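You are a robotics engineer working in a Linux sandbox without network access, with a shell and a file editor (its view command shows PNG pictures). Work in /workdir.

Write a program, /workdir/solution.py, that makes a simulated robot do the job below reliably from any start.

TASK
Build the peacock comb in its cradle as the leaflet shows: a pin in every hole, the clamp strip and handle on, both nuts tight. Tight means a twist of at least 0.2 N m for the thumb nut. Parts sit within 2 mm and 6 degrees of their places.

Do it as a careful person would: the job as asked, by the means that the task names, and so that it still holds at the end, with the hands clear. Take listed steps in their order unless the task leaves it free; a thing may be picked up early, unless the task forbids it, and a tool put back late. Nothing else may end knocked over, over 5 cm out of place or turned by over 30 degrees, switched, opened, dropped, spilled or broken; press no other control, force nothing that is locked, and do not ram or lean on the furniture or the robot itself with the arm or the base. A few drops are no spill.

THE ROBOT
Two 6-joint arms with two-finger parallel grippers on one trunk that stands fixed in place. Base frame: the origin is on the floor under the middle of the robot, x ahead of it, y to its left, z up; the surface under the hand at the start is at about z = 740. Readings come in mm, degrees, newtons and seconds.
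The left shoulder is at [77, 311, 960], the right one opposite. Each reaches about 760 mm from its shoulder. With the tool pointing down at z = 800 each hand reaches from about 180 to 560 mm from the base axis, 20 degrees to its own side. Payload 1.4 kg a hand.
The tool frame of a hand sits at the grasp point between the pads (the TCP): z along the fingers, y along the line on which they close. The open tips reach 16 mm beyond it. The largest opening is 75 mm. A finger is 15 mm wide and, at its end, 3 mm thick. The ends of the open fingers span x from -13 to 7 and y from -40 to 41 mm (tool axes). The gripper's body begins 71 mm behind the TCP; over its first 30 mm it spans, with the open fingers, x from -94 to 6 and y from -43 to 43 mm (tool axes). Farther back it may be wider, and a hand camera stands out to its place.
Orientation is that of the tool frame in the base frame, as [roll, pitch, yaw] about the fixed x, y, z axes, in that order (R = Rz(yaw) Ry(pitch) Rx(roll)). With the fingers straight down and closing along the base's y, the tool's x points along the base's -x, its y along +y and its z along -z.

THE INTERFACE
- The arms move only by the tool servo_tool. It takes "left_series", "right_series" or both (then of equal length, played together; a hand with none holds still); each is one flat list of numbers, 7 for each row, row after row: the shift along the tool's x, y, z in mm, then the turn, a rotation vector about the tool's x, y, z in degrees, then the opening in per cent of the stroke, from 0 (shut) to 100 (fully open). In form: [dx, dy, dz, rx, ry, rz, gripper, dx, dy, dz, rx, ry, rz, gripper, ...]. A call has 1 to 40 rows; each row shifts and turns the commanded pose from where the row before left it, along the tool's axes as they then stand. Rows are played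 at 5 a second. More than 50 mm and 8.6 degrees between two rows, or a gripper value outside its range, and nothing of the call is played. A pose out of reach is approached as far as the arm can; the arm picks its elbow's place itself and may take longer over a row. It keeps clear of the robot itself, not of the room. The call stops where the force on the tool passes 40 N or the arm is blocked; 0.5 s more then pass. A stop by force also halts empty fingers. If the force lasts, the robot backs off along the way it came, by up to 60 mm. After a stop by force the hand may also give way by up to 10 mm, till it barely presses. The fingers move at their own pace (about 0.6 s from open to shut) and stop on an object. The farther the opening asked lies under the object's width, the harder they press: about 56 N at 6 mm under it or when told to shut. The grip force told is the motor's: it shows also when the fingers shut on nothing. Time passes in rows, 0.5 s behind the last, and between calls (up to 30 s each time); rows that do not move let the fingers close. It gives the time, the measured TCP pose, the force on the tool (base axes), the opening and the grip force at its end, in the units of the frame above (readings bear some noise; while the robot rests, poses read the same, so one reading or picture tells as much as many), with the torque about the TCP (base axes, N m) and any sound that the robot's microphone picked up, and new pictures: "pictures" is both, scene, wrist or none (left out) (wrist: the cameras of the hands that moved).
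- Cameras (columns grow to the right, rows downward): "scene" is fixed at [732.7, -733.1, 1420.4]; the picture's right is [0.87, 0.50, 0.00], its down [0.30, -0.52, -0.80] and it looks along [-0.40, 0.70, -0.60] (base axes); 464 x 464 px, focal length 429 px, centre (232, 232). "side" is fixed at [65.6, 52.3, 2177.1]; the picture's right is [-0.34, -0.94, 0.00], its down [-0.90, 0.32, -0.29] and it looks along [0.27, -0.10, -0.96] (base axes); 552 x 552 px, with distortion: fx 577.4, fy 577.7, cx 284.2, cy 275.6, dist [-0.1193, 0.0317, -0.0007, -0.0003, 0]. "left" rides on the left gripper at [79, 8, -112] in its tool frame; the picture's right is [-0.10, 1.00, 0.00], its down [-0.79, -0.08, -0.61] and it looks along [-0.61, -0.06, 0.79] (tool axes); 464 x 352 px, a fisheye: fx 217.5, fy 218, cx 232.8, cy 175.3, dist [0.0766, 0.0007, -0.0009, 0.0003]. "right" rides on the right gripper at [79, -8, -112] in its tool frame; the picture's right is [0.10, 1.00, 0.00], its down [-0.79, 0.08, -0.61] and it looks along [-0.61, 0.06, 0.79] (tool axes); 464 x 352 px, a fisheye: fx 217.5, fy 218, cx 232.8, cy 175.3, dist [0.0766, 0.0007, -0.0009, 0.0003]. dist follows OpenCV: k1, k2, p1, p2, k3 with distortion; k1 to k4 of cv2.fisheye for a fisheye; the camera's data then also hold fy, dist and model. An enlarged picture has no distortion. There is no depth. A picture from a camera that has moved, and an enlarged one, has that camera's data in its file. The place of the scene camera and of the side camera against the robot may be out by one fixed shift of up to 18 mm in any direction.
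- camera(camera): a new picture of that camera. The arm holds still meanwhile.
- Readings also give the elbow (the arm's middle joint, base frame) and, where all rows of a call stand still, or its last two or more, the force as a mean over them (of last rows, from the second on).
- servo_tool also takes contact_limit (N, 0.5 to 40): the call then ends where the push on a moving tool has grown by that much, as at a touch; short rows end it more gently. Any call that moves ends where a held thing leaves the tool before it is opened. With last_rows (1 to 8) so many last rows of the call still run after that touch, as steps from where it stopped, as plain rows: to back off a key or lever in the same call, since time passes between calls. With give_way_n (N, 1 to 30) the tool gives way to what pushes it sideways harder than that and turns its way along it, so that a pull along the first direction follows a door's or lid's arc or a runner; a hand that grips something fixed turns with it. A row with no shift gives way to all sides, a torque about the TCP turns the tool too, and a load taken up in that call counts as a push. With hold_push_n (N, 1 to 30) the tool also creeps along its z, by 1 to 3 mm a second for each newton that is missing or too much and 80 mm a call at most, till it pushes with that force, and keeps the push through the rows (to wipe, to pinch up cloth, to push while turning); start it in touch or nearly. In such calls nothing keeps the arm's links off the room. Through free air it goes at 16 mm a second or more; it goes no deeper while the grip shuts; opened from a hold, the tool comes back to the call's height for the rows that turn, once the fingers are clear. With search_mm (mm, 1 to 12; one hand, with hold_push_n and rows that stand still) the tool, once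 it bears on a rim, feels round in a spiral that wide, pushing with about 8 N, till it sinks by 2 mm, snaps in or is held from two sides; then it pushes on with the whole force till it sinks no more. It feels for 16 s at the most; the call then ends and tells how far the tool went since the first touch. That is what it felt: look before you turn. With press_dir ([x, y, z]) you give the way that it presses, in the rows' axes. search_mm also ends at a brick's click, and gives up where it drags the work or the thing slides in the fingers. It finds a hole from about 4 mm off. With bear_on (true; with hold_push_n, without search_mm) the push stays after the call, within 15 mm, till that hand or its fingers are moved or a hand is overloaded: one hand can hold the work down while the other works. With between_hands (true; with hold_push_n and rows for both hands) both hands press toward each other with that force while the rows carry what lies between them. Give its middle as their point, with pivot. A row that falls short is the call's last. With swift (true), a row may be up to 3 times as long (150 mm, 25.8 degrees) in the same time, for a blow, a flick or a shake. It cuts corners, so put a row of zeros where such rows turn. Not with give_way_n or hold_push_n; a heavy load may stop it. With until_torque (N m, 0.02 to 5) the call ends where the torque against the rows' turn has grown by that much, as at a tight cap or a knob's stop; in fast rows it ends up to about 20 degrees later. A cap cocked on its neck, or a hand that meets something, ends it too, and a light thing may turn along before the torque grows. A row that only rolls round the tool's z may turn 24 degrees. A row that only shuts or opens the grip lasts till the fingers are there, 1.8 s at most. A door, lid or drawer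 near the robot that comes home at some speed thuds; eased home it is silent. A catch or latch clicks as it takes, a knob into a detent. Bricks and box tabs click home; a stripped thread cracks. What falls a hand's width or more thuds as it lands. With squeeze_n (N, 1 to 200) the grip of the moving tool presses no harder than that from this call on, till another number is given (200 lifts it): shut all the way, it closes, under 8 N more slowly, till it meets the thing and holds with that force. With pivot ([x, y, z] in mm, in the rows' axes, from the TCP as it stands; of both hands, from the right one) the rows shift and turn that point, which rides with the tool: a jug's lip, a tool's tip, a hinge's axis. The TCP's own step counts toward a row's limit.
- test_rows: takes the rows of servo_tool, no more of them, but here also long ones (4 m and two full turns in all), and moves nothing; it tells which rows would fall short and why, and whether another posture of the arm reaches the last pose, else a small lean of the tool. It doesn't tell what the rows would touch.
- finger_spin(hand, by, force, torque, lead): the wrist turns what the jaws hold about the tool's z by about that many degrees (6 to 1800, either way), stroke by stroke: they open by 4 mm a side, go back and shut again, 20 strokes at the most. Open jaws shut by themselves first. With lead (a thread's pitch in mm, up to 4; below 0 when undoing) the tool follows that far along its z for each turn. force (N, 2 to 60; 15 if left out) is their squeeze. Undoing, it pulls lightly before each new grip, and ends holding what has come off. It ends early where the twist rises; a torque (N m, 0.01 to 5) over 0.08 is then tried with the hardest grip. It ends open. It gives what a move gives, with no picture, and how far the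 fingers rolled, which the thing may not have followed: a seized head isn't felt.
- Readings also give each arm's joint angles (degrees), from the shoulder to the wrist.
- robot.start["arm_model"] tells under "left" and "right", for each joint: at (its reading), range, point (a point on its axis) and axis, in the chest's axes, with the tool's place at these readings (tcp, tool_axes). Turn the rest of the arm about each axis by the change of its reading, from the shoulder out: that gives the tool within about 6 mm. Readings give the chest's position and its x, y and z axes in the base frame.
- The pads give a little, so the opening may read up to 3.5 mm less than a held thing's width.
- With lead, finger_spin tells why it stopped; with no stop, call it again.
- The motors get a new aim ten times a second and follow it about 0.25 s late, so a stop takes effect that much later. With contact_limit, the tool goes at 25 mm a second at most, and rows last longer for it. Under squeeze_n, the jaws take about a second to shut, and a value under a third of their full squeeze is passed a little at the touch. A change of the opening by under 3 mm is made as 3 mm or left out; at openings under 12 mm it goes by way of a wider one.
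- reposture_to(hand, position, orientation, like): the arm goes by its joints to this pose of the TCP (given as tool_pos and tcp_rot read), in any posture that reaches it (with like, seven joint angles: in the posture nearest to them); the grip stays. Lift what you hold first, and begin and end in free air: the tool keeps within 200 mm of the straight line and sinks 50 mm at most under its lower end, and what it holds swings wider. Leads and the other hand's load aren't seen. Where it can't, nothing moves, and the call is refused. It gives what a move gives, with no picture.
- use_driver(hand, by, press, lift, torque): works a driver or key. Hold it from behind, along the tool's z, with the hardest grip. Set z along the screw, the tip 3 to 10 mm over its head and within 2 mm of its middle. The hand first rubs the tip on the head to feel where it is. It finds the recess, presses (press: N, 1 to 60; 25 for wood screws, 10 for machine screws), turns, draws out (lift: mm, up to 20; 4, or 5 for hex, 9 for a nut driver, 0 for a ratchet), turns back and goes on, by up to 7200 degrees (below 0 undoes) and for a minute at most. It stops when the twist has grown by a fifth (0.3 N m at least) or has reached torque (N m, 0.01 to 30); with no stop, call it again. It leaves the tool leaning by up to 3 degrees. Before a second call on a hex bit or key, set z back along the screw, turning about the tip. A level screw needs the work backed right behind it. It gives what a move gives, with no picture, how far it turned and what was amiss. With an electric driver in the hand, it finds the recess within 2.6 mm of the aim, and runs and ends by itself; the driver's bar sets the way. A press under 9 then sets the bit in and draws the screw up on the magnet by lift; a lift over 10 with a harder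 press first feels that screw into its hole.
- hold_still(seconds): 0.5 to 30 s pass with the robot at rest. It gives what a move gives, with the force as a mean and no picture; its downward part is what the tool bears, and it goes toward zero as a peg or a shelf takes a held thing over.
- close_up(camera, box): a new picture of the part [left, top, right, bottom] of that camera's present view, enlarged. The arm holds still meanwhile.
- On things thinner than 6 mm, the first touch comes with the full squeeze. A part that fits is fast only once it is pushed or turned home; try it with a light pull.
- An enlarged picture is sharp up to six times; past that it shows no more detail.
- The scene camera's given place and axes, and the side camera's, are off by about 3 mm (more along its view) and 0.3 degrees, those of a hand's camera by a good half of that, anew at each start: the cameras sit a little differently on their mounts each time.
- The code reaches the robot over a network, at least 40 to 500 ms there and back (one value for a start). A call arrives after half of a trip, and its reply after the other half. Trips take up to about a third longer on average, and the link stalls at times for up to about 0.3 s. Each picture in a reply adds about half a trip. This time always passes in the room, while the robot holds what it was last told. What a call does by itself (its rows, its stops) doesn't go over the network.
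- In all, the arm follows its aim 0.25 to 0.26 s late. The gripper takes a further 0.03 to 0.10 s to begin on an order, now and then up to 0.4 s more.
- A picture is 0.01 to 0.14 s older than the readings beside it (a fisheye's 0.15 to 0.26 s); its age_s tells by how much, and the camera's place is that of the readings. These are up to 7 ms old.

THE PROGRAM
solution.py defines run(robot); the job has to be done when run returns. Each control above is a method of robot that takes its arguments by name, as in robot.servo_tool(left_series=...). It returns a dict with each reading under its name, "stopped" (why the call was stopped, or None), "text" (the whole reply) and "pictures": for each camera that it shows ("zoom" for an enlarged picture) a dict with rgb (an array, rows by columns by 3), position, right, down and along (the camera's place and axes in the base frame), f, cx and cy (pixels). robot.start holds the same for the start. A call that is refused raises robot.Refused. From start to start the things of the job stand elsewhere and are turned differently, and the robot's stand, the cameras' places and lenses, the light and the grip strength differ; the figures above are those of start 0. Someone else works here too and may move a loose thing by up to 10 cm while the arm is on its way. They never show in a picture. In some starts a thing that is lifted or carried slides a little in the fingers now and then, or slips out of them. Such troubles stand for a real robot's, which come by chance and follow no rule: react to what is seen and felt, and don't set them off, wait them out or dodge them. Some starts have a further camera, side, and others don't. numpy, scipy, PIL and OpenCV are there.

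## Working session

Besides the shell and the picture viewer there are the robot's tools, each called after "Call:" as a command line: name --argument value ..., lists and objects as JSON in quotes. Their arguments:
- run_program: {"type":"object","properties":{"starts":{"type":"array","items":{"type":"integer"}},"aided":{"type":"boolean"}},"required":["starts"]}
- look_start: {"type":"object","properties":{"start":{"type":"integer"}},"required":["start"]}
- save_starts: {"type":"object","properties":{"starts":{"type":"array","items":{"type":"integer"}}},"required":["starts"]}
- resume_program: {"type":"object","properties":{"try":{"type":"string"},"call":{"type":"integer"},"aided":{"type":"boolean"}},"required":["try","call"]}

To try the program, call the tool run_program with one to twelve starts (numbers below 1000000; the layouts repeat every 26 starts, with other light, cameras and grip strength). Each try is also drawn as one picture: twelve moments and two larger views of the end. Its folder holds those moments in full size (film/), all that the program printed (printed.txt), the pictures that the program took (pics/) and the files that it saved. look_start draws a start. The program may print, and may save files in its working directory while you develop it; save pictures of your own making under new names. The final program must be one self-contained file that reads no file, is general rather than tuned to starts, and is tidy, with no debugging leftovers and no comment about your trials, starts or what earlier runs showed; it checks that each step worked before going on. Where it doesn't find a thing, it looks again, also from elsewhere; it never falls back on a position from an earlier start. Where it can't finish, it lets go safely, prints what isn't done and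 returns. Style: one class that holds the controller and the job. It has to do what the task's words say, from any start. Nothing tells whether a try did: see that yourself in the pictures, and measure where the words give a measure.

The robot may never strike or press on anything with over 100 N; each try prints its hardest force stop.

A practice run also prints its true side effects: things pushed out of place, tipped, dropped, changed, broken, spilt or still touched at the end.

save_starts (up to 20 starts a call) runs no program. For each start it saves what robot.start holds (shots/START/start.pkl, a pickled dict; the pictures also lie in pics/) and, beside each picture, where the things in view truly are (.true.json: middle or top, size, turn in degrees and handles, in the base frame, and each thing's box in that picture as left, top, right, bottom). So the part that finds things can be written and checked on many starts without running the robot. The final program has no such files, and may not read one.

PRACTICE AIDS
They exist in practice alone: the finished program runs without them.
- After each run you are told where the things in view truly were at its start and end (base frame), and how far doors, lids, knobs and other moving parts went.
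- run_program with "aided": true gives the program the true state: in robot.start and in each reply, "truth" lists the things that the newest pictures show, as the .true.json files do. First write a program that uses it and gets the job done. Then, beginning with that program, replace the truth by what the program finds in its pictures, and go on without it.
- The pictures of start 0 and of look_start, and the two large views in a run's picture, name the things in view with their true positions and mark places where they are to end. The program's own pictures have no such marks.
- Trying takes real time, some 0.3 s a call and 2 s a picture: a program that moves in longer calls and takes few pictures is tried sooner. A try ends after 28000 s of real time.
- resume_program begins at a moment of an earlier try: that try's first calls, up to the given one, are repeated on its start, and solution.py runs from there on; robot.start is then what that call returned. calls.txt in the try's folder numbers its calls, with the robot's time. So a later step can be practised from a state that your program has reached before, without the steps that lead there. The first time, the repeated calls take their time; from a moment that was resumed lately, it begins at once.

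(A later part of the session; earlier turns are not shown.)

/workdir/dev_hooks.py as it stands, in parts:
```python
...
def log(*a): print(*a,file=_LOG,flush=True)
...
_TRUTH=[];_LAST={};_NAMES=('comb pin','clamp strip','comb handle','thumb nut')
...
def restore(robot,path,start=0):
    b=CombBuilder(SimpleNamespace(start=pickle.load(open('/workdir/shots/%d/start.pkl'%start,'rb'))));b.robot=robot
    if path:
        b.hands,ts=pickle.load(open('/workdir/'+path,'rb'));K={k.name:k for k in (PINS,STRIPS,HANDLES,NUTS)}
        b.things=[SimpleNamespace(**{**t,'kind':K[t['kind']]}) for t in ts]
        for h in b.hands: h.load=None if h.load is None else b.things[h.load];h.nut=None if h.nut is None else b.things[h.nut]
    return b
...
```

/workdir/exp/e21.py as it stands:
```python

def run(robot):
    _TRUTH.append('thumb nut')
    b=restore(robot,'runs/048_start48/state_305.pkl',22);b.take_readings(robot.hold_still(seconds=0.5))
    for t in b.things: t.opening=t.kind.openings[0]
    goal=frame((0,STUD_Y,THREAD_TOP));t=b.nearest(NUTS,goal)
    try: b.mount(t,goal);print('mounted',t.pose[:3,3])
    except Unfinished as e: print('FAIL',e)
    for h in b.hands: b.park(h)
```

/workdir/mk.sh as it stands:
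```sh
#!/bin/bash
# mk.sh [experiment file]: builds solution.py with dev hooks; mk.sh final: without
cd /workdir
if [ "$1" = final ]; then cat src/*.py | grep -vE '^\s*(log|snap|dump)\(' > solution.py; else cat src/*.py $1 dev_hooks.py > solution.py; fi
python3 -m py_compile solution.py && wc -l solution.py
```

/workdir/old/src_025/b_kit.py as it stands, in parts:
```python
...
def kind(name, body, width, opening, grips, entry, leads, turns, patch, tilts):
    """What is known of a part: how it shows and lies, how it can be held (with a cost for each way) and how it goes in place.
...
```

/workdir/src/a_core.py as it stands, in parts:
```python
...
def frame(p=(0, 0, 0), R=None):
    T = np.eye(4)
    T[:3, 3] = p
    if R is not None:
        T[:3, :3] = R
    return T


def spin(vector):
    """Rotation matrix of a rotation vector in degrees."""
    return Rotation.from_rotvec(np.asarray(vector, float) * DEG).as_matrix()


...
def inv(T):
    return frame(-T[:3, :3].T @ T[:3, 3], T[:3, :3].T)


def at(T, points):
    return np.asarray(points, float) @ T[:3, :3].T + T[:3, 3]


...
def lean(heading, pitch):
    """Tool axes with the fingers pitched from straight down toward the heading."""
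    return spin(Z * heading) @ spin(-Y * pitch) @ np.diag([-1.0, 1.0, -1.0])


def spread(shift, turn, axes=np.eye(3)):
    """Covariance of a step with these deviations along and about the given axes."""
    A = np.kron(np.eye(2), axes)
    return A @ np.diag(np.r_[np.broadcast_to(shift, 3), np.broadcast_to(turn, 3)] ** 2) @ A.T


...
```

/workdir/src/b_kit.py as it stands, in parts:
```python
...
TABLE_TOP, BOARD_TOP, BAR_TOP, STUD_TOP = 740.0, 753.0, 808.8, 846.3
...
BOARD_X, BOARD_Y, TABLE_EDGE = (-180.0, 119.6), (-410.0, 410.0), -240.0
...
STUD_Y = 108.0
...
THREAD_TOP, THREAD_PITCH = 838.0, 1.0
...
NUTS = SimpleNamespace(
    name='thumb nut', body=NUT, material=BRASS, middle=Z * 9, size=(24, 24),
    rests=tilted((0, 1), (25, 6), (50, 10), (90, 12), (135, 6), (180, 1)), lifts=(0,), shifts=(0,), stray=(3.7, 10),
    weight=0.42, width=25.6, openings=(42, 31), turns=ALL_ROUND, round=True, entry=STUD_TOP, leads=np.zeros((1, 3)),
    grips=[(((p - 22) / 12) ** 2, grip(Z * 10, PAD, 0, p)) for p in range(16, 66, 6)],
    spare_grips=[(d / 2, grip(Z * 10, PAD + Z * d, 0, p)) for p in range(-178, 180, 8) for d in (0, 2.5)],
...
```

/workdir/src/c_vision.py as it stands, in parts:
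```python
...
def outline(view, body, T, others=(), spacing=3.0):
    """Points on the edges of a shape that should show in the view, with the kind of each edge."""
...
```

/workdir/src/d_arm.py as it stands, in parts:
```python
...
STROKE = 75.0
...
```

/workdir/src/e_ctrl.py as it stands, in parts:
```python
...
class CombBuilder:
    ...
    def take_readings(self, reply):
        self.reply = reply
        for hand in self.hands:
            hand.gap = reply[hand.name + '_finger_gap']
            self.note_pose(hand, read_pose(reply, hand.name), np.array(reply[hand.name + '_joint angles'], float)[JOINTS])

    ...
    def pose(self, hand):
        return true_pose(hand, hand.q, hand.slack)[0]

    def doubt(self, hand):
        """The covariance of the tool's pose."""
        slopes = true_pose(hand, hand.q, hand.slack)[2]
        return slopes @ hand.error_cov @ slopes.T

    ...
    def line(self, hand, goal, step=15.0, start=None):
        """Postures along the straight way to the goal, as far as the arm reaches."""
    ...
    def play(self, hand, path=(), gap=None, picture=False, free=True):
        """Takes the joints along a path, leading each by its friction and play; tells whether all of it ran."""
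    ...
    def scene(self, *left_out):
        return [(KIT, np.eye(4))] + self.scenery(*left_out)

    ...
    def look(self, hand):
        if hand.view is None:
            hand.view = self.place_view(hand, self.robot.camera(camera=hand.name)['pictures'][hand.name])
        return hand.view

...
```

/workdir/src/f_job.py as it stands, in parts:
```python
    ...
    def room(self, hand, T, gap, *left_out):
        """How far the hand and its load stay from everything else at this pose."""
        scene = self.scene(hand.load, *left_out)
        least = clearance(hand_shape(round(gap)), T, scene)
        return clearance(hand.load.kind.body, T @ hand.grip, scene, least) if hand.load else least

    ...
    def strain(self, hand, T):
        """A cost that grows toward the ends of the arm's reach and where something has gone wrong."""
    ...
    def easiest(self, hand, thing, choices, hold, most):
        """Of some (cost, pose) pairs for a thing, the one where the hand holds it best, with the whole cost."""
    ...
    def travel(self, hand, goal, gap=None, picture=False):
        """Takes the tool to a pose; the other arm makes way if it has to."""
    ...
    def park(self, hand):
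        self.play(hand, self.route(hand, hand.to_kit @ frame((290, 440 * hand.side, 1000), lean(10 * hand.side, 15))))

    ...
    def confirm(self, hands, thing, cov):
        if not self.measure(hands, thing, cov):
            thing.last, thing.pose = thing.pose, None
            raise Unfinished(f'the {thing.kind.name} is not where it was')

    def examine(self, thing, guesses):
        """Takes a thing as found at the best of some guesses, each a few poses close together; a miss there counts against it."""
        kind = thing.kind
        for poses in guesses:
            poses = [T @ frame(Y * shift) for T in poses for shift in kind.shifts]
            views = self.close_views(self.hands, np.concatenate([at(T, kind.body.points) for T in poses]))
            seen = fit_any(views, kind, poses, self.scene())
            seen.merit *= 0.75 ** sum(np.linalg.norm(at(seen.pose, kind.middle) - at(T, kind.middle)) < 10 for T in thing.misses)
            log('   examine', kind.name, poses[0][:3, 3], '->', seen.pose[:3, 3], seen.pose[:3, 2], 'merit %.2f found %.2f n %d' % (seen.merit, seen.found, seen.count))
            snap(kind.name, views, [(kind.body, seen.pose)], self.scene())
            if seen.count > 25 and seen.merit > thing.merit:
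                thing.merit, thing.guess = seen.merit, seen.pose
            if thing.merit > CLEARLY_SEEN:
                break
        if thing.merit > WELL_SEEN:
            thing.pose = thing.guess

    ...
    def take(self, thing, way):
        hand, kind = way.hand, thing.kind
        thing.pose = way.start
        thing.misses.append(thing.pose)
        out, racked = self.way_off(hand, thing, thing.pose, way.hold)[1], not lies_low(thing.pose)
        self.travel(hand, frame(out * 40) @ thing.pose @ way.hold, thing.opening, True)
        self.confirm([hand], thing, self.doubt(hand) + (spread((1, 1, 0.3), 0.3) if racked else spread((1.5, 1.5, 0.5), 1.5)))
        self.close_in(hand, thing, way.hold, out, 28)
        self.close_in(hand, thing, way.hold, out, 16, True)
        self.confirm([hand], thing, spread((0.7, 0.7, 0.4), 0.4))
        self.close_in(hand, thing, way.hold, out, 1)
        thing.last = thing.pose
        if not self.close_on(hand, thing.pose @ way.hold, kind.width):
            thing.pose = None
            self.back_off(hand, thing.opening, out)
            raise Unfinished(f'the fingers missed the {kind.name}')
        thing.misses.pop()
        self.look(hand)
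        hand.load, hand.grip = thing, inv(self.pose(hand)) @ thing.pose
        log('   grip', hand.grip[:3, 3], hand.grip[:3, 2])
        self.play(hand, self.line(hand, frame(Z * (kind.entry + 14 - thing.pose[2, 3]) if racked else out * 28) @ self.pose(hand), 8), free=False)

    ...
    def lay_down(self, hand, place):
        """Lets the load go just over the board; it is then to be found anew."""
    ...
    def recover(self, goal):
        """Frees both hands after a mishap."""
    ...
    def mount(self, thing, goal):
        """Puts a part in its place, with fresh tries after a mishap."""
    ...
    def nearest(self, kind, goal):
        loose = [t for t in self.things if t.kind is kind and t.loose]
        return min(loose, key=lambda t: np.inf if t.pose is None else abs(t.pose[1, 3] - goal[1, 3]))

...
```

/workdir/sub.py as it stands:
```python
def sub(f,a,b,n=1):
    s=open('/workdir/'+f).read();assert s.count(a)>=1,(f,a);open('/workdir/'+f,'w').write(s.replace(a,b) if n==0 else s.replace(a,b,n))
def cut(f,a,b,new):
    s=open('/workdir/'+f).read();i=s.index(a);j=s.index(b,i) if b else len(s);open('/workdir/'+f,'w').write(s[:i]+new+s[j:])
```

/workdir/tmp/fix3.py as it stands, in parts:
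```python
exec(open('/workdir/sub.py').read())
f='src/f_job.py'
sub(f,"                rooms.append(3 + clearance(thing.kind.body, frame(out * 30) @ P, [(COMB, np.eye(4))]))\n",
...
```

```bash
cd /workdir; grep -E "examine|PLAN|MISHAP|rows|measure|PUSH|!!|TRUE" runs/050_start48/dev.txt | awk '/examine/{ if ($0 ~ /merit 0\.(2|3|4|5|6)/) print; next} /TRUE/{ if ($0==last || $0 ~ /480.0, -213/) next; last=$0} {print}' | cut -c1-190 | head -80
```

```text
      TRUE thumb nut [473.0, 462.0, 760.0] 35.0 0 [753.0, 768.0] {}
PLAN thumb nut direct left 0.012933573329230222 42 [ 0.27  0.17 -0.95] [ 0.37  0.   -0.93] [  0. 108. 838.]
      TRUE thumb nut [547.0, 419.0, 760.0] 34.0 0 [753.0, 768.0] {}
#2 l t534 rows 35 at [-40.7 329.9 814.6] err [-0.5 -0.6  0.1 -0.1 -0.2 -0.3] dq [-33.1  11.2  -0.2  -5.8  36.9  85. ] F [0.4, -0.8, 1.2] [-0.06, 0.03, 0.04] gap 41.7 0.0
   measure thumb nut [-37.54 332.14 753.31] [0.07 0.01 1.  ] moved [ 1.1  -0.16  0.05  0.16  0.97 -0.02] found 0.00 n 200 1 merit 0.00
MISHAP the thumb nut is not where it was
#4 l t539 rows 15 at [-189.5  189.3 1000.9] err [ 0.5 -0.5  1.   0.1 -0.4 -0.1] dq [ 16.7 -43.8  13.5  33.5  -7.1 -20.5] F [2.1, 1.3, 0.6] [0.05, -0.06, 0.0] gap 74.8 0.1
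#5 r t543 rows 13 at [-189.7 -190.5 1002.5] err [ 0.2 -0.5  2.5  0.2 -0.3  0.1] dq [ -1.5  -1.  -11.2  37.5   9.   34.4] F [-0.9, -0.1, -1.6] [0.0, 0.02, 0.02] gap 75.0 0.0
   examine thumb nut [ -31.45 -343.    753.22] -> [ -31.53 -343.18  753.23] [ 0.05 -0.02  1.  ] merit 0.59 found 0.59 n 123
   examine thumb nut [ 29.   287.75 753.  ] -> [ 36.76 289.73 754.92] [-0.11 -0.08  0.99] merit 0.49 found 0.49 n 59
PUSH left -1 35.78964341533113 288.98486873515213
#17 l t586 rows 38 at [ -6.3 287.3 806.9] err [-0.6 -1.6 -2.8 -0.3  0.5  0.1] dq [  -9.8   44.2   35.3 -125.3   -8.5  -85.5] F [0.4, 0.0, 2.1] [-0.06, 0.08, 0.05] gap 74.8 0.1
#18 l t589 rows 5 at [ 18.4 289.2 799.4] err [-0.8  0.3 -2.3  0.2  0.3  0. ] dq [ 0.7  3.5 -6.4  2.3  0.6  0.1] F [-2.2, 0.3, 0.7] [0.0, -0.01, -0.03] gap 74.8 0.0
      TRUE thumb nut [575.0, 418.0, 760.0] 44.0 0 [753.0, 768.0] {}
#19 l t592 rows 6 at [ 53.8 289.2 802.7] err [ 0.3  0.2  1.   0.2  0.1 -0.4] dq [ 1.1  2.5 -8.6  5.7  0.9  0.7] F [-2.5, 0.3, 1.7] [0.03, -0.07, -0.04] gap 74.8 0.1
      TRUE thumb nut [576.0, 418.0, 760.0] 44.0 0 [753.0, 768.0] {}
#20 l t595 rows 6 at [ 17.7 287.8 798.5] err [-1.6 -1.1 -3.1 -0.3  0.3 -0.2] dq [-1.  -2.6  8.7 -6.  -0.6 -0.1] F [1.8, -0.6, -1.8] [-0.01, 0.05, 0.05] gap 74.8 0.0
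#21 l t598 rows 5 at [ -6.4 289.2 808.4] err [-0.7  0.2 -1.2 -0.2  0.4 -0. ] dq [-1.  -4.1  6.2 -2.3 -0.6 -0.6] F [1.0, 0.2, -2.7] [0.01, 0.05, 0.08] gap 74.8 0.0
#23 l t608 rows 39 at [ -70.1  300.8 1000.7] err [-0.1  0.8  0.7  0.2 -0.3  0. ] dq [ -6.5 -16.2 -67.4 127.3  -1.9  58.9] F [0.9, -0.3, -0.8] [0.05, -0.02, -0.01] gap 74.8 0.1
#24 r t612 rows 13 at [ -68.5 -299.5  998.9] err [ 1.5  0.5 -1.1  0.1  0.2 -0.1] dq [-24.2   4.2  -3.   -9.3  -9.6 -35.2] F [-0.8, -0.2, -0.3] [-0.01, 0.01, 0.01] gap 75.0 0.1
   examine thumb nut [ -31.53 -343.18  753.23] -> [ -30.98 -342.96  753.15] [-0.01 -0.02  1.  ] merit 0.30 found 0.30 n 146
   examine thumb nut [ 68.22 288.18 753.  ] -> [ 64.62 288.21 753.28] [0.03 0.02 1.  ] merit 0.52 found 0.52 n 71
PLAN thumb nut direct left 0.744234931546526 42 [ 0.44 -0.02 -0.9 ] [ 0.45 -0.12 -0.88] [  0. 108. 838.]
#31 l t620 rows 12 at [ 62.1 290.1 817.4] err [ 1.3  0.6  3.3  0.1 -0.4  0.1] dq [  6.   29.5  -3.9 -33.6   6.8  25.8] F [-3.3, -0.6, 0.5] [-0.06, 0.05, -0.06] gap 41.7 0.0
   measure thumb nut [ 64.62 288.21 753.28] [0.03 0.02 1.  ] moved [0. 0. 0. 0. 0. 0.] found 0.00 n 0 1 merit 0.00
MISHAP the thumb nut is not where it was
#33 l t624 rows 12 at [-70.2 299.5 997. ] err [-0.2 -0.5 -3.  -0.3  0.6  0.1] dq [ -5.9 -28.7   3.5  34.1  -6.7 -25.8] F [2.9, -0.1, 0.2] [0.05, -0.01, 0.04] gap 74.8 0.1
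#34 r t626 rows 3 at [ -69.4 -300.5  999. ] err [ 0.5 -0.5 -1.  -0.   0.2 -0. ] dq [ 0.1 -0.5  0.5 -0.1  0.2  0.1] F [4.2, 0.6, 2.0] [0.02, -0.01, -0.04] gap 75.0 0.0
   examine thumb nut [ -30.98 -342.96  753.15] -> [ -31.28 -343.16  753.  ] [ 0.01 -0.02  1.  ] merit 0.30 found 0.30 n 142
   examine thumb nut [ 64.62 288.21 753.28] -> [ 64.36 288.14 753.51] [0.04 0.02 1.  ] merit 0.39 found 0.52 n 70
PLAN thumb nut direct left 2.746397734204797 42 [ 0.33 -0.02 -0.94] [ 0.36  0.1  -0.93] [  0. 108. 838.]
#41 l t634 rows 13 at [ 62.7 290.3 815.8] err [ 0.8  0.7  1.1  0.  -0.   0. ] dq [  6.5  36.5 -19.8 -19.1   8.2  25.4] F [-5.5, -1.0, 0.7] [0.0, 0.07, -0.01] gap 41.7 0.0
   measure thumb nut [ 64.82 288.5  753.01] [0.04 0.01 1.  ] moved [ 0.46  0.36 -0.51  0.55  0.07 -0.03] found 0.51 n 63 1 merit 0.51
#43 l t636 rows 1 at [ 64.6 290.1 806. ] err [ 2.2  0.7  3.9  0.3 -0.7 -0.1] dq [ 0.3  0.6  2.  -2.5  0.6  0.1] F [-0.7, 0.9, 1.5] [-0.04, 0.06, -0.03] gap 41.7 0.1
#44 l t638 rows 2 at [ 64.1 289.6 793. ] err [ 1.7  0.4  2.8  0.2 -0.6 -0.1] dq [ 0.   1.2  1.3 -1.8 -0.1  0.1] F [0.1, 0.2, 1.3] [0.0, 0.04, 0.03] gap 41.7 0.0
   measure thumb nut [ 64.82 288.5  753.01] [0.04 0.01 1.  ] moved [ 0. -0.  0.  0.  0.  0.] found 0.00 n 0 1 merit 0.00
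MISHAP the thumb nut is not where it was
#46 l t642 rows 13 at [ -68.9  300.7 1000.1] err [1.1 0.8 0.1 0.  0.2 0. ] dq [ -6.6 -38.2  17.3  23.2  -8.8 -25.4] F [4.0, 1.1, 0.7] [0.05, -0.02, 0.02] gap 74.8 0.0
#47 r t644 rows 3 at [ -70.1 -300.   999.4] err [-0.1  0.1 -0.6  0.   0.2  0.1] dq [ 0.1 -0.2  0.1 -0.1  0.1  0. ] F [1.2, 0.3, -0.2] [-0.04, 0.01, -0.02] gap 75.0 0.1
   examine thumb nut [ -31.28 -343.16  753.  ] -> [ -31.27 -343.13  752.96] [ 0.   -0.01  1.  ] merit 0.29 found 0.29 n 144
   examine thumb nut [ 64.82 288.5  753.01] -> [ 64.47 288.16 753.56] [0.02 0.03 1.  ] merit 0.30 found 0.53 n 71
PLAN thumb nut direct left 3.5067154026610923 42 [ 0.45 -0.02 -0.89] [ 0.45  0.12 -0.88] [  0. 108. 838.]
#56 l t652 rows 13 at [ 62.5 290.7 818.6] err [ 2.1  0.8  4.3  0.4 -0.6 -0.1] dq [  5.8  28.2  -1.9 -35.3   6.1  25.8] F [-2.1, -0.1, 0.4] [-0.02, 0.04, -0.08] gap 41.7 0.1
   measure thumb nut [ 64.47 288.16 753.56] [0.02 0.03 1.  ] moved [-0.  0.  0.  0.  0.  0.] found 0.00 n 0 1 merit 0.00
MISHAP the thumb nut is not where it was
#58 l t656 rows 12 at [-68.8 300.4 999.8] err [ 1.2  0.5 -0.2  0.  -0.   0.1] dq [ -5.7 -28.2   2.8  34.9  -6.2 -25.6] F [3.1, 1.6, 1.2] [0.08, -0.06, 0.02] gap 74.8 0.0
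#59 r t658 rows 3 at [ -70.5 -299.7  999.4] err [-0.6  0.3 -0.6 -0.   0.2  0.2] dq [-0.  -0.1  0.2 -0.2  0.1  0.1] F [-0.1, -0.8, 0.3] [0.02, 0.02, 0.05] gap 75.0 0.0
   examine thumb nut [ -31.27 -343.13  752.96] -> [ -30.88 -342.94  753.21] [-0.02 -0.02  1.  ] merit 0.34 found 0.34 n 145
   examine thumb nut [ 64.47 288.16 753.56] -> [ 64.64 288.04 753.32] [0.02 0.03 1.  ] merit 0.23 found 0.54 n 71
   examine thumb nut [ 68.23 288.18 753.  ] -> [ 64.6  288.17 753.34] [0.02 0.02 1.  ] merit 0.21 found 0.50 n 73
   examine thumb nut [ -9.52 -67.67 753.  ] -> [  5.78 -61.49 767.54] [-0.97 -0.23 -0.11] merit 0.22 found 0.24 n 28
#82 l t677 rows 21 at [-198.7   89.   930.9] err [ 1.5 -0.8  1.  -0.4 -0.4 -0. ] dq [ 36.4 -20.8  41.  -11.5  17.8  64. ] F [1.1, 0.4, 0.1] [-0.05, 0.02, -0.04] gap 74.8 0.1
#83 r t682 rows 20 at [-200.3  -90.3  930.9] err [-0.3 -0.3  0.9  0.2  0.1  0.1] dq [ 33.1  16.8 -10.2  10.5   9.1  63. ] F [-0.7, -2.1, -1.4] [0.02, 0.05, 0.01] gap 75.0 0.0
   examine thumb nut [ 64.47 288.16 753.56] -> [ 61.21 287.91 749.53] [0.04 0.03 1.  ] merit 0.20 found 0.74 n 14
#99 l t699 rows 29 at [-149.9  399.6  949. ] err [ 0.1 -0.3 -1.   0.   0.4 -0.1] dq [-52.9  20.6 -30.1  11.7 -18.1 -91.9] F [-1.2, -2.9, -1.7] [0.07, -0.01, 0.06] gap 74.8 0.1
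#100 r t706 rows 27 at [-149.7 -399.7  951.9] err [ 0.2  0.3  1.9  0.3 -0.2  0. ] dq [-46.4 -32.8  39.3 -16.1 -15.  -85.4] F [2.8, 0.6, 1.5] [-0.04, 0.05, -0.06] gap 75.0 0.1
   examine thumb nut [-162.26  431.9   740.  ] -> [-163.86  425.54  754.08] [ 0.   -0.99  0.16] merit 0.24 found 0.26 n 118
#121 l t723 rows 18 at [-188.7  189.4 1001.1] err [ 1.3 -0.4  1.2  0.1 -0.5  0.1] dq [ 33.2 -27.5  21.2  -2.5  11.   54.9] F [2.2, 1.0, 2.4] [-0.04, 0.03, -0.02] gap 74.8 0.0
#122 r t728 rows 19 at [-191.  -190.4  999.3] err [-1.  -0.4 -0.8 -0.4  0.4  0.1] dq [ 37.9  12.7 -25.7  14.6  16.   58.2] F [-1.4, -3.1, -2.2] [0.03, -0.01, 0.08] gap 75.0 0.0
PLAN thumb nut DETOUR left 2.20097883926863 42 [ 0.17  0.63 -0.76] [ 0.    0.56 -0.83] [-105.     88.75  755.05]
#141 l t754 rows 23 at [-176.2  408.7  801.7] err [-0.2  0.1 -1.8 -0.2  0.6  0.1] dq [-31.2  21.9  32.9 -72.4  28.5  66.4] F [0.6, -0.4, 0.8] [-0.05, 0.02, -0.05] gap 41.7 0.1
   measure thumb nut [-164.28  424.83  753.95] [ 0.   -0.99  0.16] moved [-0.42 -0.72 -0.13  0.06 -0.01 -0.05] found 0.01 n 160 1 merit 0.01
MISHAP the thumb nut is not where it was
#143 l t762 rows 29 at [-69.9 300.2 998.9] err [ 0.   0.3 -1.1  0.1  0.   0.1] dq [ 14.8   5.2 -64.1  74.5 -39.1 -93.3] F [-2.9, -1.3, -1.8] [0.05, -0.02, 0.03] gap 74.8 0.1
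#144 r t766 rows 13 at [ -70. -300. 1000.] err [-0.  -0.  -0.1  0.2  0.2  0.1] dq [-24.6   3.3  -3.2  -9.4  -9.5 -35.5] F [-2.7, -0.7, -1.3] [-0.05, 0.02, -0.03] gap 75.0 0.2
   examine thumb nut [ -30.88 -342.94  753.21] -> [ -30.84 -343.15  753.01] [-0.03 -0.    1.  ] merit 0.28 found 0.28 n 143
   examine thumb nut [ 68.22 288.18 753.  ] -> [ 64.65 288.13 753.36] [0.02 0.03 1.  ] merit 0.21 found 0.51 n 70
   examine thumb nut [ -9.53 -67.67 753.  ] -> [  4.88 -59.64 773.72] [-0.97 -0.18 -0.16] merit 0.22 found 0.25 n 33
#165 l t784 rows 21 at [-199.2   89.4  931. ] err [ 0.9 -0.4  1.   0.1 -0.3 -0.2] dq [ 36.1 -20.6  40.5 -11.1  17.6  63.9] F [2.7, 0.4, 0.1] [-0.01, 0.06, -0.03] gap 74.8 0.0
#166 r t789 rows 20 at [-200.   -90.3  930.8] err [-0.  -0.3  0.8  0.1  0.1  0.2] dq [33.3 16.7 -9.9 10.3  9.2 62.8] F [-1.0, -2.4, -0.8] [0.01, 0.01, 0.05] gap 75.0 0.1
   examine thumb nut [-237.21 -347.05  740.  ] -> [-252.03 -344.13  749.81] [ 0.98 -0.    0.22] merit 0.29 found 0.31 n 69
   examine thumb nut [-234.21   86.97  740.  ] -> [-227.35   86.02  752.32] [-0.98 -0.   -0.18] merit 0.21 found 0.25 n 160
   examine thumb nut [-153.87  416.16  740.  ] -> [-154.94  403.3   737.18] [-0.06  0.53  0.84] merit 0.29 found 0.93 n 5
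PLAN thumb nut DETOUR right 0.6267554893346958 42 [-0.4   0.   -0.92] [ 0.36  0.62 -0.69] [-105.63   -1.08  755.05]
#181 r t812 rows 16 at [-237.1 -344.5  801.9] err [-0.3 -0.3 -0.3 -0.3  0.6  0.1] dq [-36.6   0.6  42.3 -14.9 -15.  -47.6] F [-0.2, 0.4, 1.0] [-0.05, -0.03, -0.02] gap 42.0 0.1
   measure thumb nut [-252.06 -344.56  749.95] [ 0.98 -0.01  0.19] moved [-0.03 -0.44  0.14  0.06  1.58 -0.26] found 0.08 n 162 1 merit 0.08
MISHAP the thumb nut is not where it was
#183 l t818 rows 21 at [-70.3 299.3 999.1] err [-0.4 -0.7 -0.9  0.   0.3 -0.2] dq [-36.3  20.8 -40.7  11.5 -17.8 -64.1] F [-3.3, -2.4, -2.0] [-0.02, -0.04, 0.06] gap 74.8 0.1
#184 r t822 rows 12 at [ -70.7 -301.1  998.7] err [-0.8 -1.1 -1.3 -0.   0.3 -0.2] dq [  3.6 -18.1 -31.6   4.1   6.1 -14.8] F [0.5, -0.5, -1.8] [0.04, 0.0, -0.01] gap 75.0 0.0
   examine thumb nut [ -30.84 -343.15  753.01] -> [ -31.13 -343.07  753.07] [-0.   -0.02  1.  ] merit 0.29 found 0.29 n 141
```

```bash
cd /workdir; sed -n 1,200p src/c_vision.py
```

```text
# ---------------------------------------------------------------- pictures

def make_view(picture):
    """A picture with its lens; its pose is the camera's as read, in the base frame."""
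    axes = np.array([picture['right'], picture['down'], picture['along']], float).T
    rgb = np.asarray(picture['rgb'])[:, :, :3].astype(np.float32)
    return SimpleNamespace(
        rgb=rgb, smooth=cv2.GaussianBlur(rgb, (0, 0), 0.6), maps={},
        pose=frame(picture['position'], Rotation.from_matrix(axes).as_matrix()),
        f=np.array([picture['f'], picture.get('fy', picture['f'])], float),
        centre=np.array([picture['cx'], picture['cy']], float) - 0.5,
        lens=picture.get('model'), dist=picture.get('dist'), size=np.array(rgb.shape[1::-1]), faith=150, hidden=[])


def project(view, points):
    """Pixels of points; those behind the camera land far outside the picture."""
    x, y, z = np.moveaxis((points - view.pose[:3, 3]) @ view.pose[:3, :3], -1, 0)
    r = np.hypot(x, y) + 1e-9
    if view.lens == 'fisheye':
        k = view.dist
        t = np.arctan2(r, z)
        seen = t < 1.0
        scale = t * (1 + t * t * (k[0] + t * t * (k[1] + t * t * (k[2] + t * t * k[3])))) / r
        x, y = x * scale, y * scale
    else:
        seen = z > r * (0.8 if view.lens else 0.2)
        z = np.where(seen, z, 1e9)
        x, y = x / z, y / z
        if view.lens:
            k1, k2, p1, p2, k3 = view.dist
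            s = x * x + y * y
            scale = 1 + s * (k1 + s * (k2 + s * k3))
            x, y = (x * scale + 2 * p1 * x * y + p2 * (s + 2 * x * x),
                    y * scale + 2 * p2 * x * y + p1 * (s + 2 * y * y))
    return np.where(seen[..., None], np.stack([x, y], -1) * view.f + view.centre, -1e4)


def inside(view, pixels, margin=2):
    return ((pixels > margin) & (pixels < view.size - 1 - margin)).all(-1)


def sample(image, pixels):
    """Interpolated picture values at an array of pixels (rows by columns by 2)."""
    return cv2.remap(image, pixels.astype(np.float32), None, cv2.INTER_LINEAR, borderMode=cv2.BORDER_REPLICATE)


def outline(view, body, T, others=(), spacing=3.0):
    """Points on the edges of a shape that should show in the view, with the kind of each edge."""
    eye = view.pose[:3, 3]
    a, b, m, n = np.moveaxis(body.edges, 1, 0)
    to_eye = at(inv(T), eye) - a
    front_m, front_n = (m * to_eye).sum(1) > 0, (n * to_eye).sum(1) > 0
    keep = (front_m != front_n) | (front_m & ((m * n).sum(1) < 0.5))
    a, b = at(T, a[keep]), at(T, b[keep])
    ua, ub = project(view, a), project(view, b)
    keep = (inside(view, ua) | inside(view, ub)) & (np.minimum(ua, ub) > -9e3).all(1)
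    a, b, length = a[keep], b[keep], np.linalg.norm(ub - ua, axis=1)[keep] + 1e-9
    marks = np.arange(spacing / 2, length.sum(), spacing)
    k = np.searchsorted(np.cumsum(length), marks)
    points = b[k] + (a[k] - b[k]) * ((np.cumsum(length)[k] - marks) / length[k])[:, None]
    along = unit(b[k] - a[k])
    rays = unit(points - eye)
    across = unit(np.cross(rays, along))
    aside = across * 1.0 / view.f[0]
    reach, material, normal = cast(eye, unit(np.r_[rays - aside, rays + aside, rays]), [(body, T), *others])
    material, normal = material.reshape(3, -1)[:2], normal.reshape(3, -1, 3)
    visible = reach[2 * len(rays):] > np.linalg.norm(points - eye, axis=1) - 0.5
    same = material[0] == material[1]
    fold = (normal[0] * normal[1]).sum(1) < 0.7
    sign = (SHADE[material[1]] - SHADE[material[0]]) // 2 * (SHADE[material].prod(0) != 0)
    weight = np.where(sign != 0, 1.0, np.where(same, 0.4, 0.7))
    keep = visible & (~same | fold) & inside(view, project(view, points))
    return SimpleNamespace(points=points[keep], along=along[keep], across=across[keep], sign=sign[keep],
                           weight=weight[keep], material=material.T[keep])


def normals(view, points, along, across):
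    """Pixels of edge points, and the picture's direction across each edge."""
    u = project(view, points)
    t = unit(project(view, points + along * 0.1) - u)
    n = np.stack([-t[..., 1], t[..., 0]], -1)
    side = ((project(view, points + across * 0.1) - u) * n).sum(-1, keepdims=True)
    return u, n * np.sign(side)


def edge_candidates(view, line, u, n, reach, count=4):
    """The strongest steps in the picture across each edge point: offsets in pixels, and strengths."""
    offsets = np.arange(-reach - 2, reach + 2.5, 1.0)
    t = np.stack([-n[:, 1], n[:, 0]], 1)
    pixels = u[:, None] + n[:, None] * offsets[:, None]
    profile = sum(sample(view.smooth, pixels + t[:, None] * s) for s in (-1, 0, 1)) / 3
    step = (profile[:, 2:] - profile[:, :-2]) / 2
    slope = np.where(line.sign[:, None] != 0, step.mean(2) * line.sign[:, None], np.sqrt((step ** 2).mean(2)))
    slope = np.maximum(slope, 0) * inside(view, pixels[:, 1:-1], 1)
    before, here, after = slope[:, :-2], slope[:, 1:-1], slope[:, 2:]
    contrast = here / (profile[:, 2:-2].mean(2) + 15)
    strength = np.where((here >= before) & (here > after), contrast ** 2 / (contrast ** 2 + 0.06 ** 2), 0)
    place = offsets[2:-2] + (after - before) / (2 * np.maximum(2 * here - before - after, 1e-6))
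    brass = np.log((profile[..., 1] + 6) / (profile[..., 2] + 6)) + np.maximum(0, profile[..., 1] - 225) / 40
    toward = np.diff((line.material == BRASS).astype(int))
    strength *= np.where(toward != 0, 0.55 + 0.45 * np.tanh(toward * (brass[:, 4:] - brass[:, :-4]) / 0.1 - 0.5), 1)
    best = np.argsort(-strength * (1 + 0.1 * contrast), axis=1)[:, :count]
    return np.take_along_axis(np.clip(place, -99, 99), best, 1), np.take_along_axis(strength, best, 1)


def fit(views, body, T, cov, pivot=None, others=(), spacing=3.0, passes=(10, 4, 2), guess=None, starts=24):
    """Moves a shape from pose T, within the covariance, onto the edges in the views.

    The result has the pose, its covariance, and the share of the expected edges that was found:
    of all, and of those that fix the shape in its least supported direction.
    """
    pivot = T[:3, 3].copy() if pivot is None else pivot
    prior, T = T, T if guess is None else guess
    stiffness = np.linalg.inv(cov + np.eye(6) * 1e-8)
    random = np.random.default_rng(0)
    result = SimpleNamespace(pose=T, cov=cov, found=0.0, weakest=0.0, count=0, support=0.0)
    for index, reach in enumerate(passes):
        rows = []
        base = between(prior, T, pivot)
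        moved = pivot + base[:3]
        for view in views:
            line = outline(view, body, T, [*others, *view.hidden], spacing)
            if len(line.points):
                u, n = normals(view, line.points, line.along, line.across)
                slide = np.stack([((project(view, line.points + e * 0.05) - u) * n).sum(1) / 0.05 for e in (X, Y, Z)], 1)
                rows.append((np.c_[slide, np.cross(line.points - moved, slide) * DEG], line.weight,
                             line.weight * min(1.0, view.faith / len(u)), *edge_candidates(view, line, u, n, reach)))
        if not rows:
            return result
        J, weight, trust, place, strength = (np.concatenate(c) for c in zip(*rows))
        steps = np.zeros((1, 6))
        if index == 0:
            tries = random.multivariate_normal(np.zeros(6), cov, starts)
            size = np.sqrt(((tries @ J.T) ** 2).mean(1, keepdims=True))
            steps = np.r_[steps, tries * np.minimum(1, 0.5 * reach / (size + 1e-9))]
        for width in np.geomspace(max(0.3 * reach, 0.8), max(0.1 * reach, 0.6), 8):
            miss = place - (steps @ J.T)[:, :, None]
            match = strength * np.exp(-0.5 * (miss / width) ** 2)
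            pull = trust[:, None] * match / (match.sum(2, keepdims=True) + 0.25) / width ** 2
            H = np.einsum('mn,ni,nj->mij', pull.sum(2), J, J, optimize=True) + stiffness
            steps = np.linalg.solve(H, ((pull * place).sum(2) @ J - stiffness @ base)[:, :, None])[:, :, 0]
        total = steps + base
        score = np.log1p(match.sum(2) / 0.25) @ trust - 0.5 * ((total @ stiffness) * total).sum(1)
        best = score.argmax()
        T = nudge(steps[best], moved) @ T
        hits = match[best].max(1)
        expected, met = ((J[:, :3].T * w) @ J[:, :3] + 1e-6 * np.eye(3) for w in (weight, weight * hits))
        result = SimpleNamespace(pose=T, cov=np.linalg.inv(H[best]), found=hits @ weight / weight.sum(), count=len(J),
                                 weakest=np.linalg.eigvals(np.linalg.solve(expected, met)).real.min(), support=hits @ weight)
    return result


def edge_maps(view, blur):
    """How near each pixel is to a step of brightness (12 directions) or of colour (12 more)."""
    if blur not in view.maps:
        level = cv2.GaussianBlur(view.rgb.mean(2), (0, 0), 1.5) + 15
        gx, gy = (cv2.Sobel(view.smooth, cv2.CV_32F, *d) / 8 / level[:, :, None] for d in ((1, 0), (0, 1)))
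        steps = [gx * np.cos(a) + gy * np.sin(a) for a in np.arange(12) * np.pi / 6]
        full = np.sqrt((gx ** 2 + gy ** 2).mean(2))
        maps = []
        for step in [np.maximum(s.mean(2), 0) for s in steps] + [np.sqrt((s ** 2).mean(2)) for s in steps]:
            strength = (step ** 2 / (step ** 2 + 0.08 ** 2) * (step > 0.88 * full)).astype(np.float32)
            near = cv2.GaussianBlur(cv2.dilate(strength, np.ones((blur | 1,) * 2, np.uint8)), (0, 0), blur / 2)
            maps.append(near - 0.7 * cv2.blur(near, (8 * blur + 1,) * 2))
        view.maps[blur] = np.array(maps)
    return view.maps[blur]


def rate(view, line, motions, blur):
    """How well an outline lies on the picture's edges after each of many rigid motions."""
    scores = []
    for M in np.array_split(motions, len(motions) * len(line.points) // 200000 + 1):
        R = M[:, :3, :3].transpose(0, 2, 1)
        u, n = normals(view, line.points @ R + M[:, None, :3, 3], line.along @ R, line.across @ R)
        angle = np.arctan2(n[..., 1], n[..., 0]) + np.pi * (line.sign < 0)
        kind = np.round(angle / (np.pi / 6)).astype(int) % 12 + 12 * (line.sign == 0)
        seen = inside(view, u)
        column, row = np.moveaxis(np.round(u).astype(int) * seen[..., None], -1, 0)
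        scores.append((edge_maps(view, blur)[kind, row, column] * seen) @ line.weight)
    return np.concatenate(scores)


def search(views, body, T, cov, pivot, others=(), spacing=6.0, count=3000, blurs=(6, 4, 3), keep=4):
    """The few best poses of a shape within a wide covariance, by trying many."""
    random = np.random.default_rng(0)
    lines = [outline(v, body, T, [*others, *v.hidden], spacing) for v in views]
    steps = random.multivariate_normal(np.zeros(6), cov, count)
    for index, blur in enumerate(blurs):
        if index:
            parents = np.repeat(steps[:count // 100], 30, 0)
            steps = np.r_[steps[:count // 100], parents + random.multivariate_normal(np.zeros(6), cov, len(parents)) * 0.35 ** index]
        motions = np.tile(np.eye(4), (len(steps), 1, 1))
        motions[:, :3, :3] = spin(steps[:, 3:])
        motions[:, :3, 3] = pivot + steps[:, :3] - motions[:, :3, :3] @ pivot
        order = np.argsort(-sum(rate(v, line, motions, blur) for v, line in zip(views, lines)))
        steps, motions = steps[order], motions[order]
    return [M @ T for M in motions[:keep]]


# Shares of a shape's edges that count as a sighting where it is expected, anywhere, and beyond doubt.
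```

```bash
cd /workdir; sed -n 200,228p src/c_vision.py; sed -n 260,291p src/c_vision.py; grep -h "measure" runs/04[2348]_*/dev.txt | awk '{for(i=1;i<=NF;i++) if($i=="n") print $2, $(i+1)}' | sort -k1,1 -k2,2n | awk '{a[$1]=a[$1]" "$2; c[$1]++} END{for(k in a){split(a[k],v," "); print k,c[k],v[1],v[2],v[3],v[5],v[10],v[30],v[int(c[k]/2)]}}'
```

```text
# Shares of a shape's edges that count as a sighting where it is expected, anywhere, and beyond doubt.
BARELY_SEEN, WELL_SEEN, CLEARLY_SEEN = 0.16, 0.25, 0.33
CELL = 3.0
FLOOR_PLAN = np.moveaxis(np.mgrid[-237:150:CELL, -540:540:CELL], 0, -1)


def tints(view, scene):
    """A picture laid flat on the work surface: where it is bare as far as known, and where a part's colour shows there."""
    points = np.dstack([FLOOR_PLAN, cv2.blur(ground(FLOOR_PLAN), (5, 5)) + 8])
    eye, pixels = view.pose[:3, 3], project(view, points)
    _, material, normal = cast(eye, unit(points - eye).reshape(-1, 3), [*scene, *view.hidden])
    material = np.where(normal[:, 2] > 0.9, material, UNKNOWN).reshape(points.shape[:2]) * inside(view, pixels)
    r, g, b = np.moveaxis(np.log(sample(view.smooth, pixels) + 6), 2, 0)
    colour = np.dstack([g - b, r - g, (r + g) / 2])
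    odd, bare = np.zeros(colour.shape), np.zeros(material.shape)
    for zone in (PLY, TABLE):
        mask = cv2.erode((material == zone).astype(np.uint8), np.ones((2, 2))).astype(float)
        usual = (colour * mask[..., None]).sum((0, 1)) / (mask.sum() + 1e-9)
        for size in (0.5, 0.35, 0.25):
            plain = mask / (1 + (np.linalg.norm((colour - usual) * (3, 3, 1), axis=2) / size) ** 4)
            usual = cv2.GaussianBlur(colour * plain[..., None], (0, 0), 12) / (cv2.GaussianBlur(plain, (0, 0), 12)[..., None] + 1e-9)
        odd += (colour - usual) * mask[..., None]
        bare += mask
    yellow, red, light = np.moveaxis(odd, 2, 0)
    shares = {BRASS: np.maximum((yellow - 0.1) / 0.35, (light - 0.15) / 0.2 * (red < 0)),
              RED: (red - yellow - 0.15) / 0.4, WALNUT: (-light - 0.2) / 0.3 * (yellow < 0.1)}
    return points, bare, {material: np.clip(share, 0, 1) for material, share in shares.items()}


def rest_poses(kind, spot):
    """The ways in which a part may lie with its patch on a spot's ray."""
    poses, ray = [], spot.point - spot.eye
    for R, lift in product(spin(Z * spot.heading) @ kind.rests, kind.lifts):
        level = ground(spot.point) + lift
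        middle = spot.eye + ray * (at(lying(kind, R, Z * level), kind.middle)[2] - spot.eye[2]) / ray[2]
        poses.append(lying(kind, R, np.r_[middle[:2], level]))
    return poses


def fit_part(views, kind, T, cov, others, pivot=None, passes=(30, 10, 4), guess=None):
    """Fits a part. A round one has no turn about its axis; a long one is judged by its ends where two views allow."""
    if kind.round:
        flat = np.eye(6)
        flat[3:, 3:] -= np.outer(T[:3, 2], T[:3, 2])
        cov = flat @ cov @ flat
    seen = fit(views, kind.body, T, cov, at(T, kind.middle) if pivot is None else pivot, others, 4, passes, guess)
    seen.merit = seen.found if kind.round or len(views) < 2 else seen.weakest
    return seen


def fit_any(views, kind, poses, others):
    """The best fit of a resting part from several rough poses; its merit falls if it seems to float."""
    def attempt(T, passes, guess=None):
        seen = fit_part(views, kind, T, spread(*kind.stray, T[:3, :3]), others, passes=passes, guess=guess)
        afloat = max(0, abs(clearance(kind.body, seen.pose, others)) - 1) * lies_low(T)
        seen.merit *= (0.92 + 0.08 * seen.pose[2, 2]) / (1 + (afloat / 4) ** 2)
        return seen
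    rough = sorted(((attempt(T, (30, 10)), T) for T in poses), key=lambda pair: -pair[0].merit)
    return max((attempt(T, (10, 4, 4), seen.pose) for seen, T in rough[:8]), key=lambda seen: seen.merit)


thumb 2323 0 87 153 161 179 183 221
pin 2364 35 37 38 40 43 64 226
clamp 334 239 242 244 244 246 252 578
handle 417 332 336 343 346 394 414 782
```

```bash
cd /workdir; cat > tmp/fix4.py <<'E'
exec(open('/workdir/sub.py').read())
f='src/f_job.py'
sub(f,"    def examine(self, thing, guesses):\n",'''    def recheck(self, hand, thing, cov):
        """Finds a thing anew from nearer by, unless the kit hides it from there."""
        if len(outline(self.look(hand), thing.kind.body, thing.pose, self.scene(thing), 1).points) > 15:
            self.confirm([hand], thing, cov)

    def examine(self, thing, guesses):
''')
sub(f,"self.confirm([hand], thing, self.doubt(hand) + (spread","self.recheck(hand, thing, self.doubt(hand) + (spread")
sub(f,"self.confirm([hand], thing, spread((0.7, 0.7, 0.4), 0.4))","self.recheck(hand, thing, spread((0.7, 0.7, 0.4), 0.4))")
sub('src/c_vision.py',"        seen.merit *= (0.92 + 0.08 * seen.pose[2, 2]) / (1 + (afloat / 4) ** 2)\n","        seen.merit *= (0.92 + 0.08 * seen.pose[2, 2]) / (1 + (afloat / 4) ** 2) * (at(seen.pose, kind.middle)[0] > TABLE_EDGE)\n")
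E
python3 tmp/fix4.py; ./mk.sh exp/e21.py
```

```text
1704 solution.py
```

Call:
resume_program --try "048_start48" --call 305 --aided true

```text
start 48: the program ran to its end; ended at 666 s after 59 calls; force stops 0; side effects: none; picture: runs/051_start48/film.png
truly, at the start (base frame, mm): comb pin middle [531.0, 330.0, 788.0], turned -90.0 degrees; comb pin middle [531.0, 372.0, 788.0], turned -90.0 degrees; comb pin middle [531.0, 414.0, 788.0], turned -90.0 degrees; comb pin middle [531.0, 456.0, 788.0], turned -90.0 degrees; comb pin middle [531.0, -70.0, 788.0], turned -90.0 degrees; comb pin middle [531.0, -112.0, 788.0], turned -90.0 degrees; comb pin middle [531.0, -154.0, 788.0], turned -90.0 degrees; comb pin middle [531.0, -196.0, 788.0], turned -90.0 degrees; clamp strip middle [406.0, 330.0, 765.0], turned -90.0 degrees; comb handle middle [402.0, -204.0, 775.0], turned 108.0 degrees; thumb nut middle [473.0, 462.0, 760.0], turned 35.0 degrees; thumb nut middle [480.0, -213.0, 760.0], turned -125.0 degrees
truly, at the end (base frame, mm): comb pin middle [499.0, 206.0, 790.0], turned -106.0 degrees; comb pin middle [499.0, 162.0, 790.0], turned -120.0 degrees; comb pin middle [499.0, 119.0, 790.0], turned -75.0 degrees; comb pin middle [500.0, 75.0, 790.0], turned -75.0 degrees; clamp strip middle [511.0, 129.0, 825.0], turned 90.0 degrees; comb handle middle [510.0, 129.0, 851.0], turned 90.0 degrees; thumb nut middle [510.0, 238.0, 845.0], turned 30.0 degrees; thumb nut middle [480.0, -213.0, 760.0], turned -125.0 degrees; comb bar middle [510.0, 130.0, 821.0], turned -90.0 degrees; kit board middle [481.0, 130.0, 773.0], turned -90.0 degrees
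mounted [ -0.58 107.67 838.1 ]
```

```bash
cd /workdir; cat > exp/e22.py <<'E'

class Held(Exception): pass
def _ins(self,hand,goal): raise Held()
def shove(b,t,x0,y,x1):
    for hand, side in product(b.hands, (1, -1)):
        R = lean(0, 62) @ spin(-Z * 90 * side)
        poses = [frame(np.array([r,y,BOARD_TOP+h]) - R @ (0, side * STROKE / 2, 16), R) for r,h in ((x0-45,16),(x0-20,8),(x1-13,8))]
        if all(b.strain(hand, T) < 5 and b.room(hand, T, STROKE, t) > 4 for T in poses):
            b.travel(hand, poses[0], STROKE, True)
            for T in poses[1:] + poses[1::-1]: b.play(hand, b.line(hand, T, 6), picture=True)
            return
    print('no shove')
def run(robot):
    _TRUTH.append('thumb nut');CombBuilder.insert=_ins
    b=restore(robot,'runs/048_start48/state_305.pkl',22);b.take_readings(robot.hold_still(seconds=0.5))
    for t in b.things: t.opening=t.kind.openings[0]
    goal=frame((0,STUD_Y,THREAD_TOP));t=b.nearest(NUTS,goal);b.things=[o for o in b.things if o is t or o.kind is not NUTS or setattr(o,'loose',False) or True]
    for x,y in SPOTS+[(None,None)]:
        t.misses=[];n0=robot.n
        for h in b.hands: h.troubles=[]
        try: b.mount(t,goal)
        except Held: print('held after',robot.n-n0)
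        except Unfinished as e: print('FAIL',e);break
        if x is None: break
        h=next(h for h in b.hands if h.load);log('SPOT',x,y);print('spot',x,y)
        x0=min(x,-32) if x<55 else x
        cost,P=b.easiest(h,t,[(0,frame((x0,y,754),R)) for R in NUTS.turns],inv(h.grip),60.0)
        if P is None: print('cannot lay');P=b.easiest(h,t,[(0,frame((-105,180,754),R)) for R in NUTS.turns],inv(h.grip),60.0)[1];x0=x
        b.lay_down(h,P)
        if x0!=x: shove(b,t,x0,y,x)
    b.recover(goal)
    for h in b.hands: b.park(h)
SPOTS=[(6,240),(20,205),(44,322),(-3,270),(52,230),(-34,44),(20,300)]
E
./mk.sh exp/e22.py
```

```text
1728 solution.py
```

Call:
resume_program --try "048_start48" --call 305 --aided true

```text
start 48: the program ran to its end; ended at 1511 s after 354 calls; force stops 0; side effects: none; picture: runs/052_start48/film.png
truly, at the start (base frame, mm): comb pin middle [531.0, 330.0, 788.0], turned -90.0 degrees; comb pin middle [531.0, 372.0, 788.0], turned -90.0 degrees; comb pin middle [531.0, 414.0, 788.0], turned -90.0 degrees; comb pin middle [531.0, 456.0, 788.0], turned -90.0 degrees; comb pin middle [531.0, -70.0, 788.0], turned -90.0 degrees; comb pin middle [531.0, -112.0, 788.0], turned -90.0 degrees; comb pin middle [531.0, -154.0, 788.0], turned -90.0 degrees; comb pin middle [531.0, -196.0, 788.0], turned -90.0 degrees; clamp strip middle [406.0, 330.0, 765.0], turned -90.0 degrees; comb handle middle [402.0, -204.0, 775.0], turned 108.0 degrees; thumb nut middle [473.0, 462.0, 760.0], turned 35.0 degrees; thumb nut middle [480.0, -213.0, 760.0], turned -125.0 degrees
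truly, at the end (base frame, mm): comb pin middle [499.0, 206.0, 790.0], turned -106.0 degrees; comb pin middle [499.0, 162.0, 790.0], turned -120.0 degrees; comb pin middle [521.0, 185.0, 790.0], turned -120.0 degrees; comb pin middle [499.0, 119.0, 790.0], turned -75.0 degrees; comb pin middle [500.0, 75.0, 790.0], turned -75.0 degrees; comb pin middle [521.0, 52.0, 790.0], turned -45.0 degrees; comb pin middle [522.0, 97.0, 790.0], turned -60.0 degrees; clamp strip middle [511.0, 129.0, 825.0], turned 90.0 degrees; comb handle middle [511.0, 129.0, 851.0], turned 90.0 degrees; thumb nut middle [404.0, 131.0, 760.0], turned 76.0 degrees; thumb nut middle [480.0, -213.0, 760.0], turned -125.0 degrees; comb bar middle [510.0, 129.0, 821.0], turned -90.0 degrees; kit board middle [481.0, 130.0, 773.0], turned -90.0 degrees
held after 32
spot 6 240
held after 60
spot 20 205
held after 29
spot 44 322
held after 29
spot -3 270
held after 16
spot 52 230
held after 52
spot -34 44
cannot lay
held after 16
spot 20 300
held after 28
```

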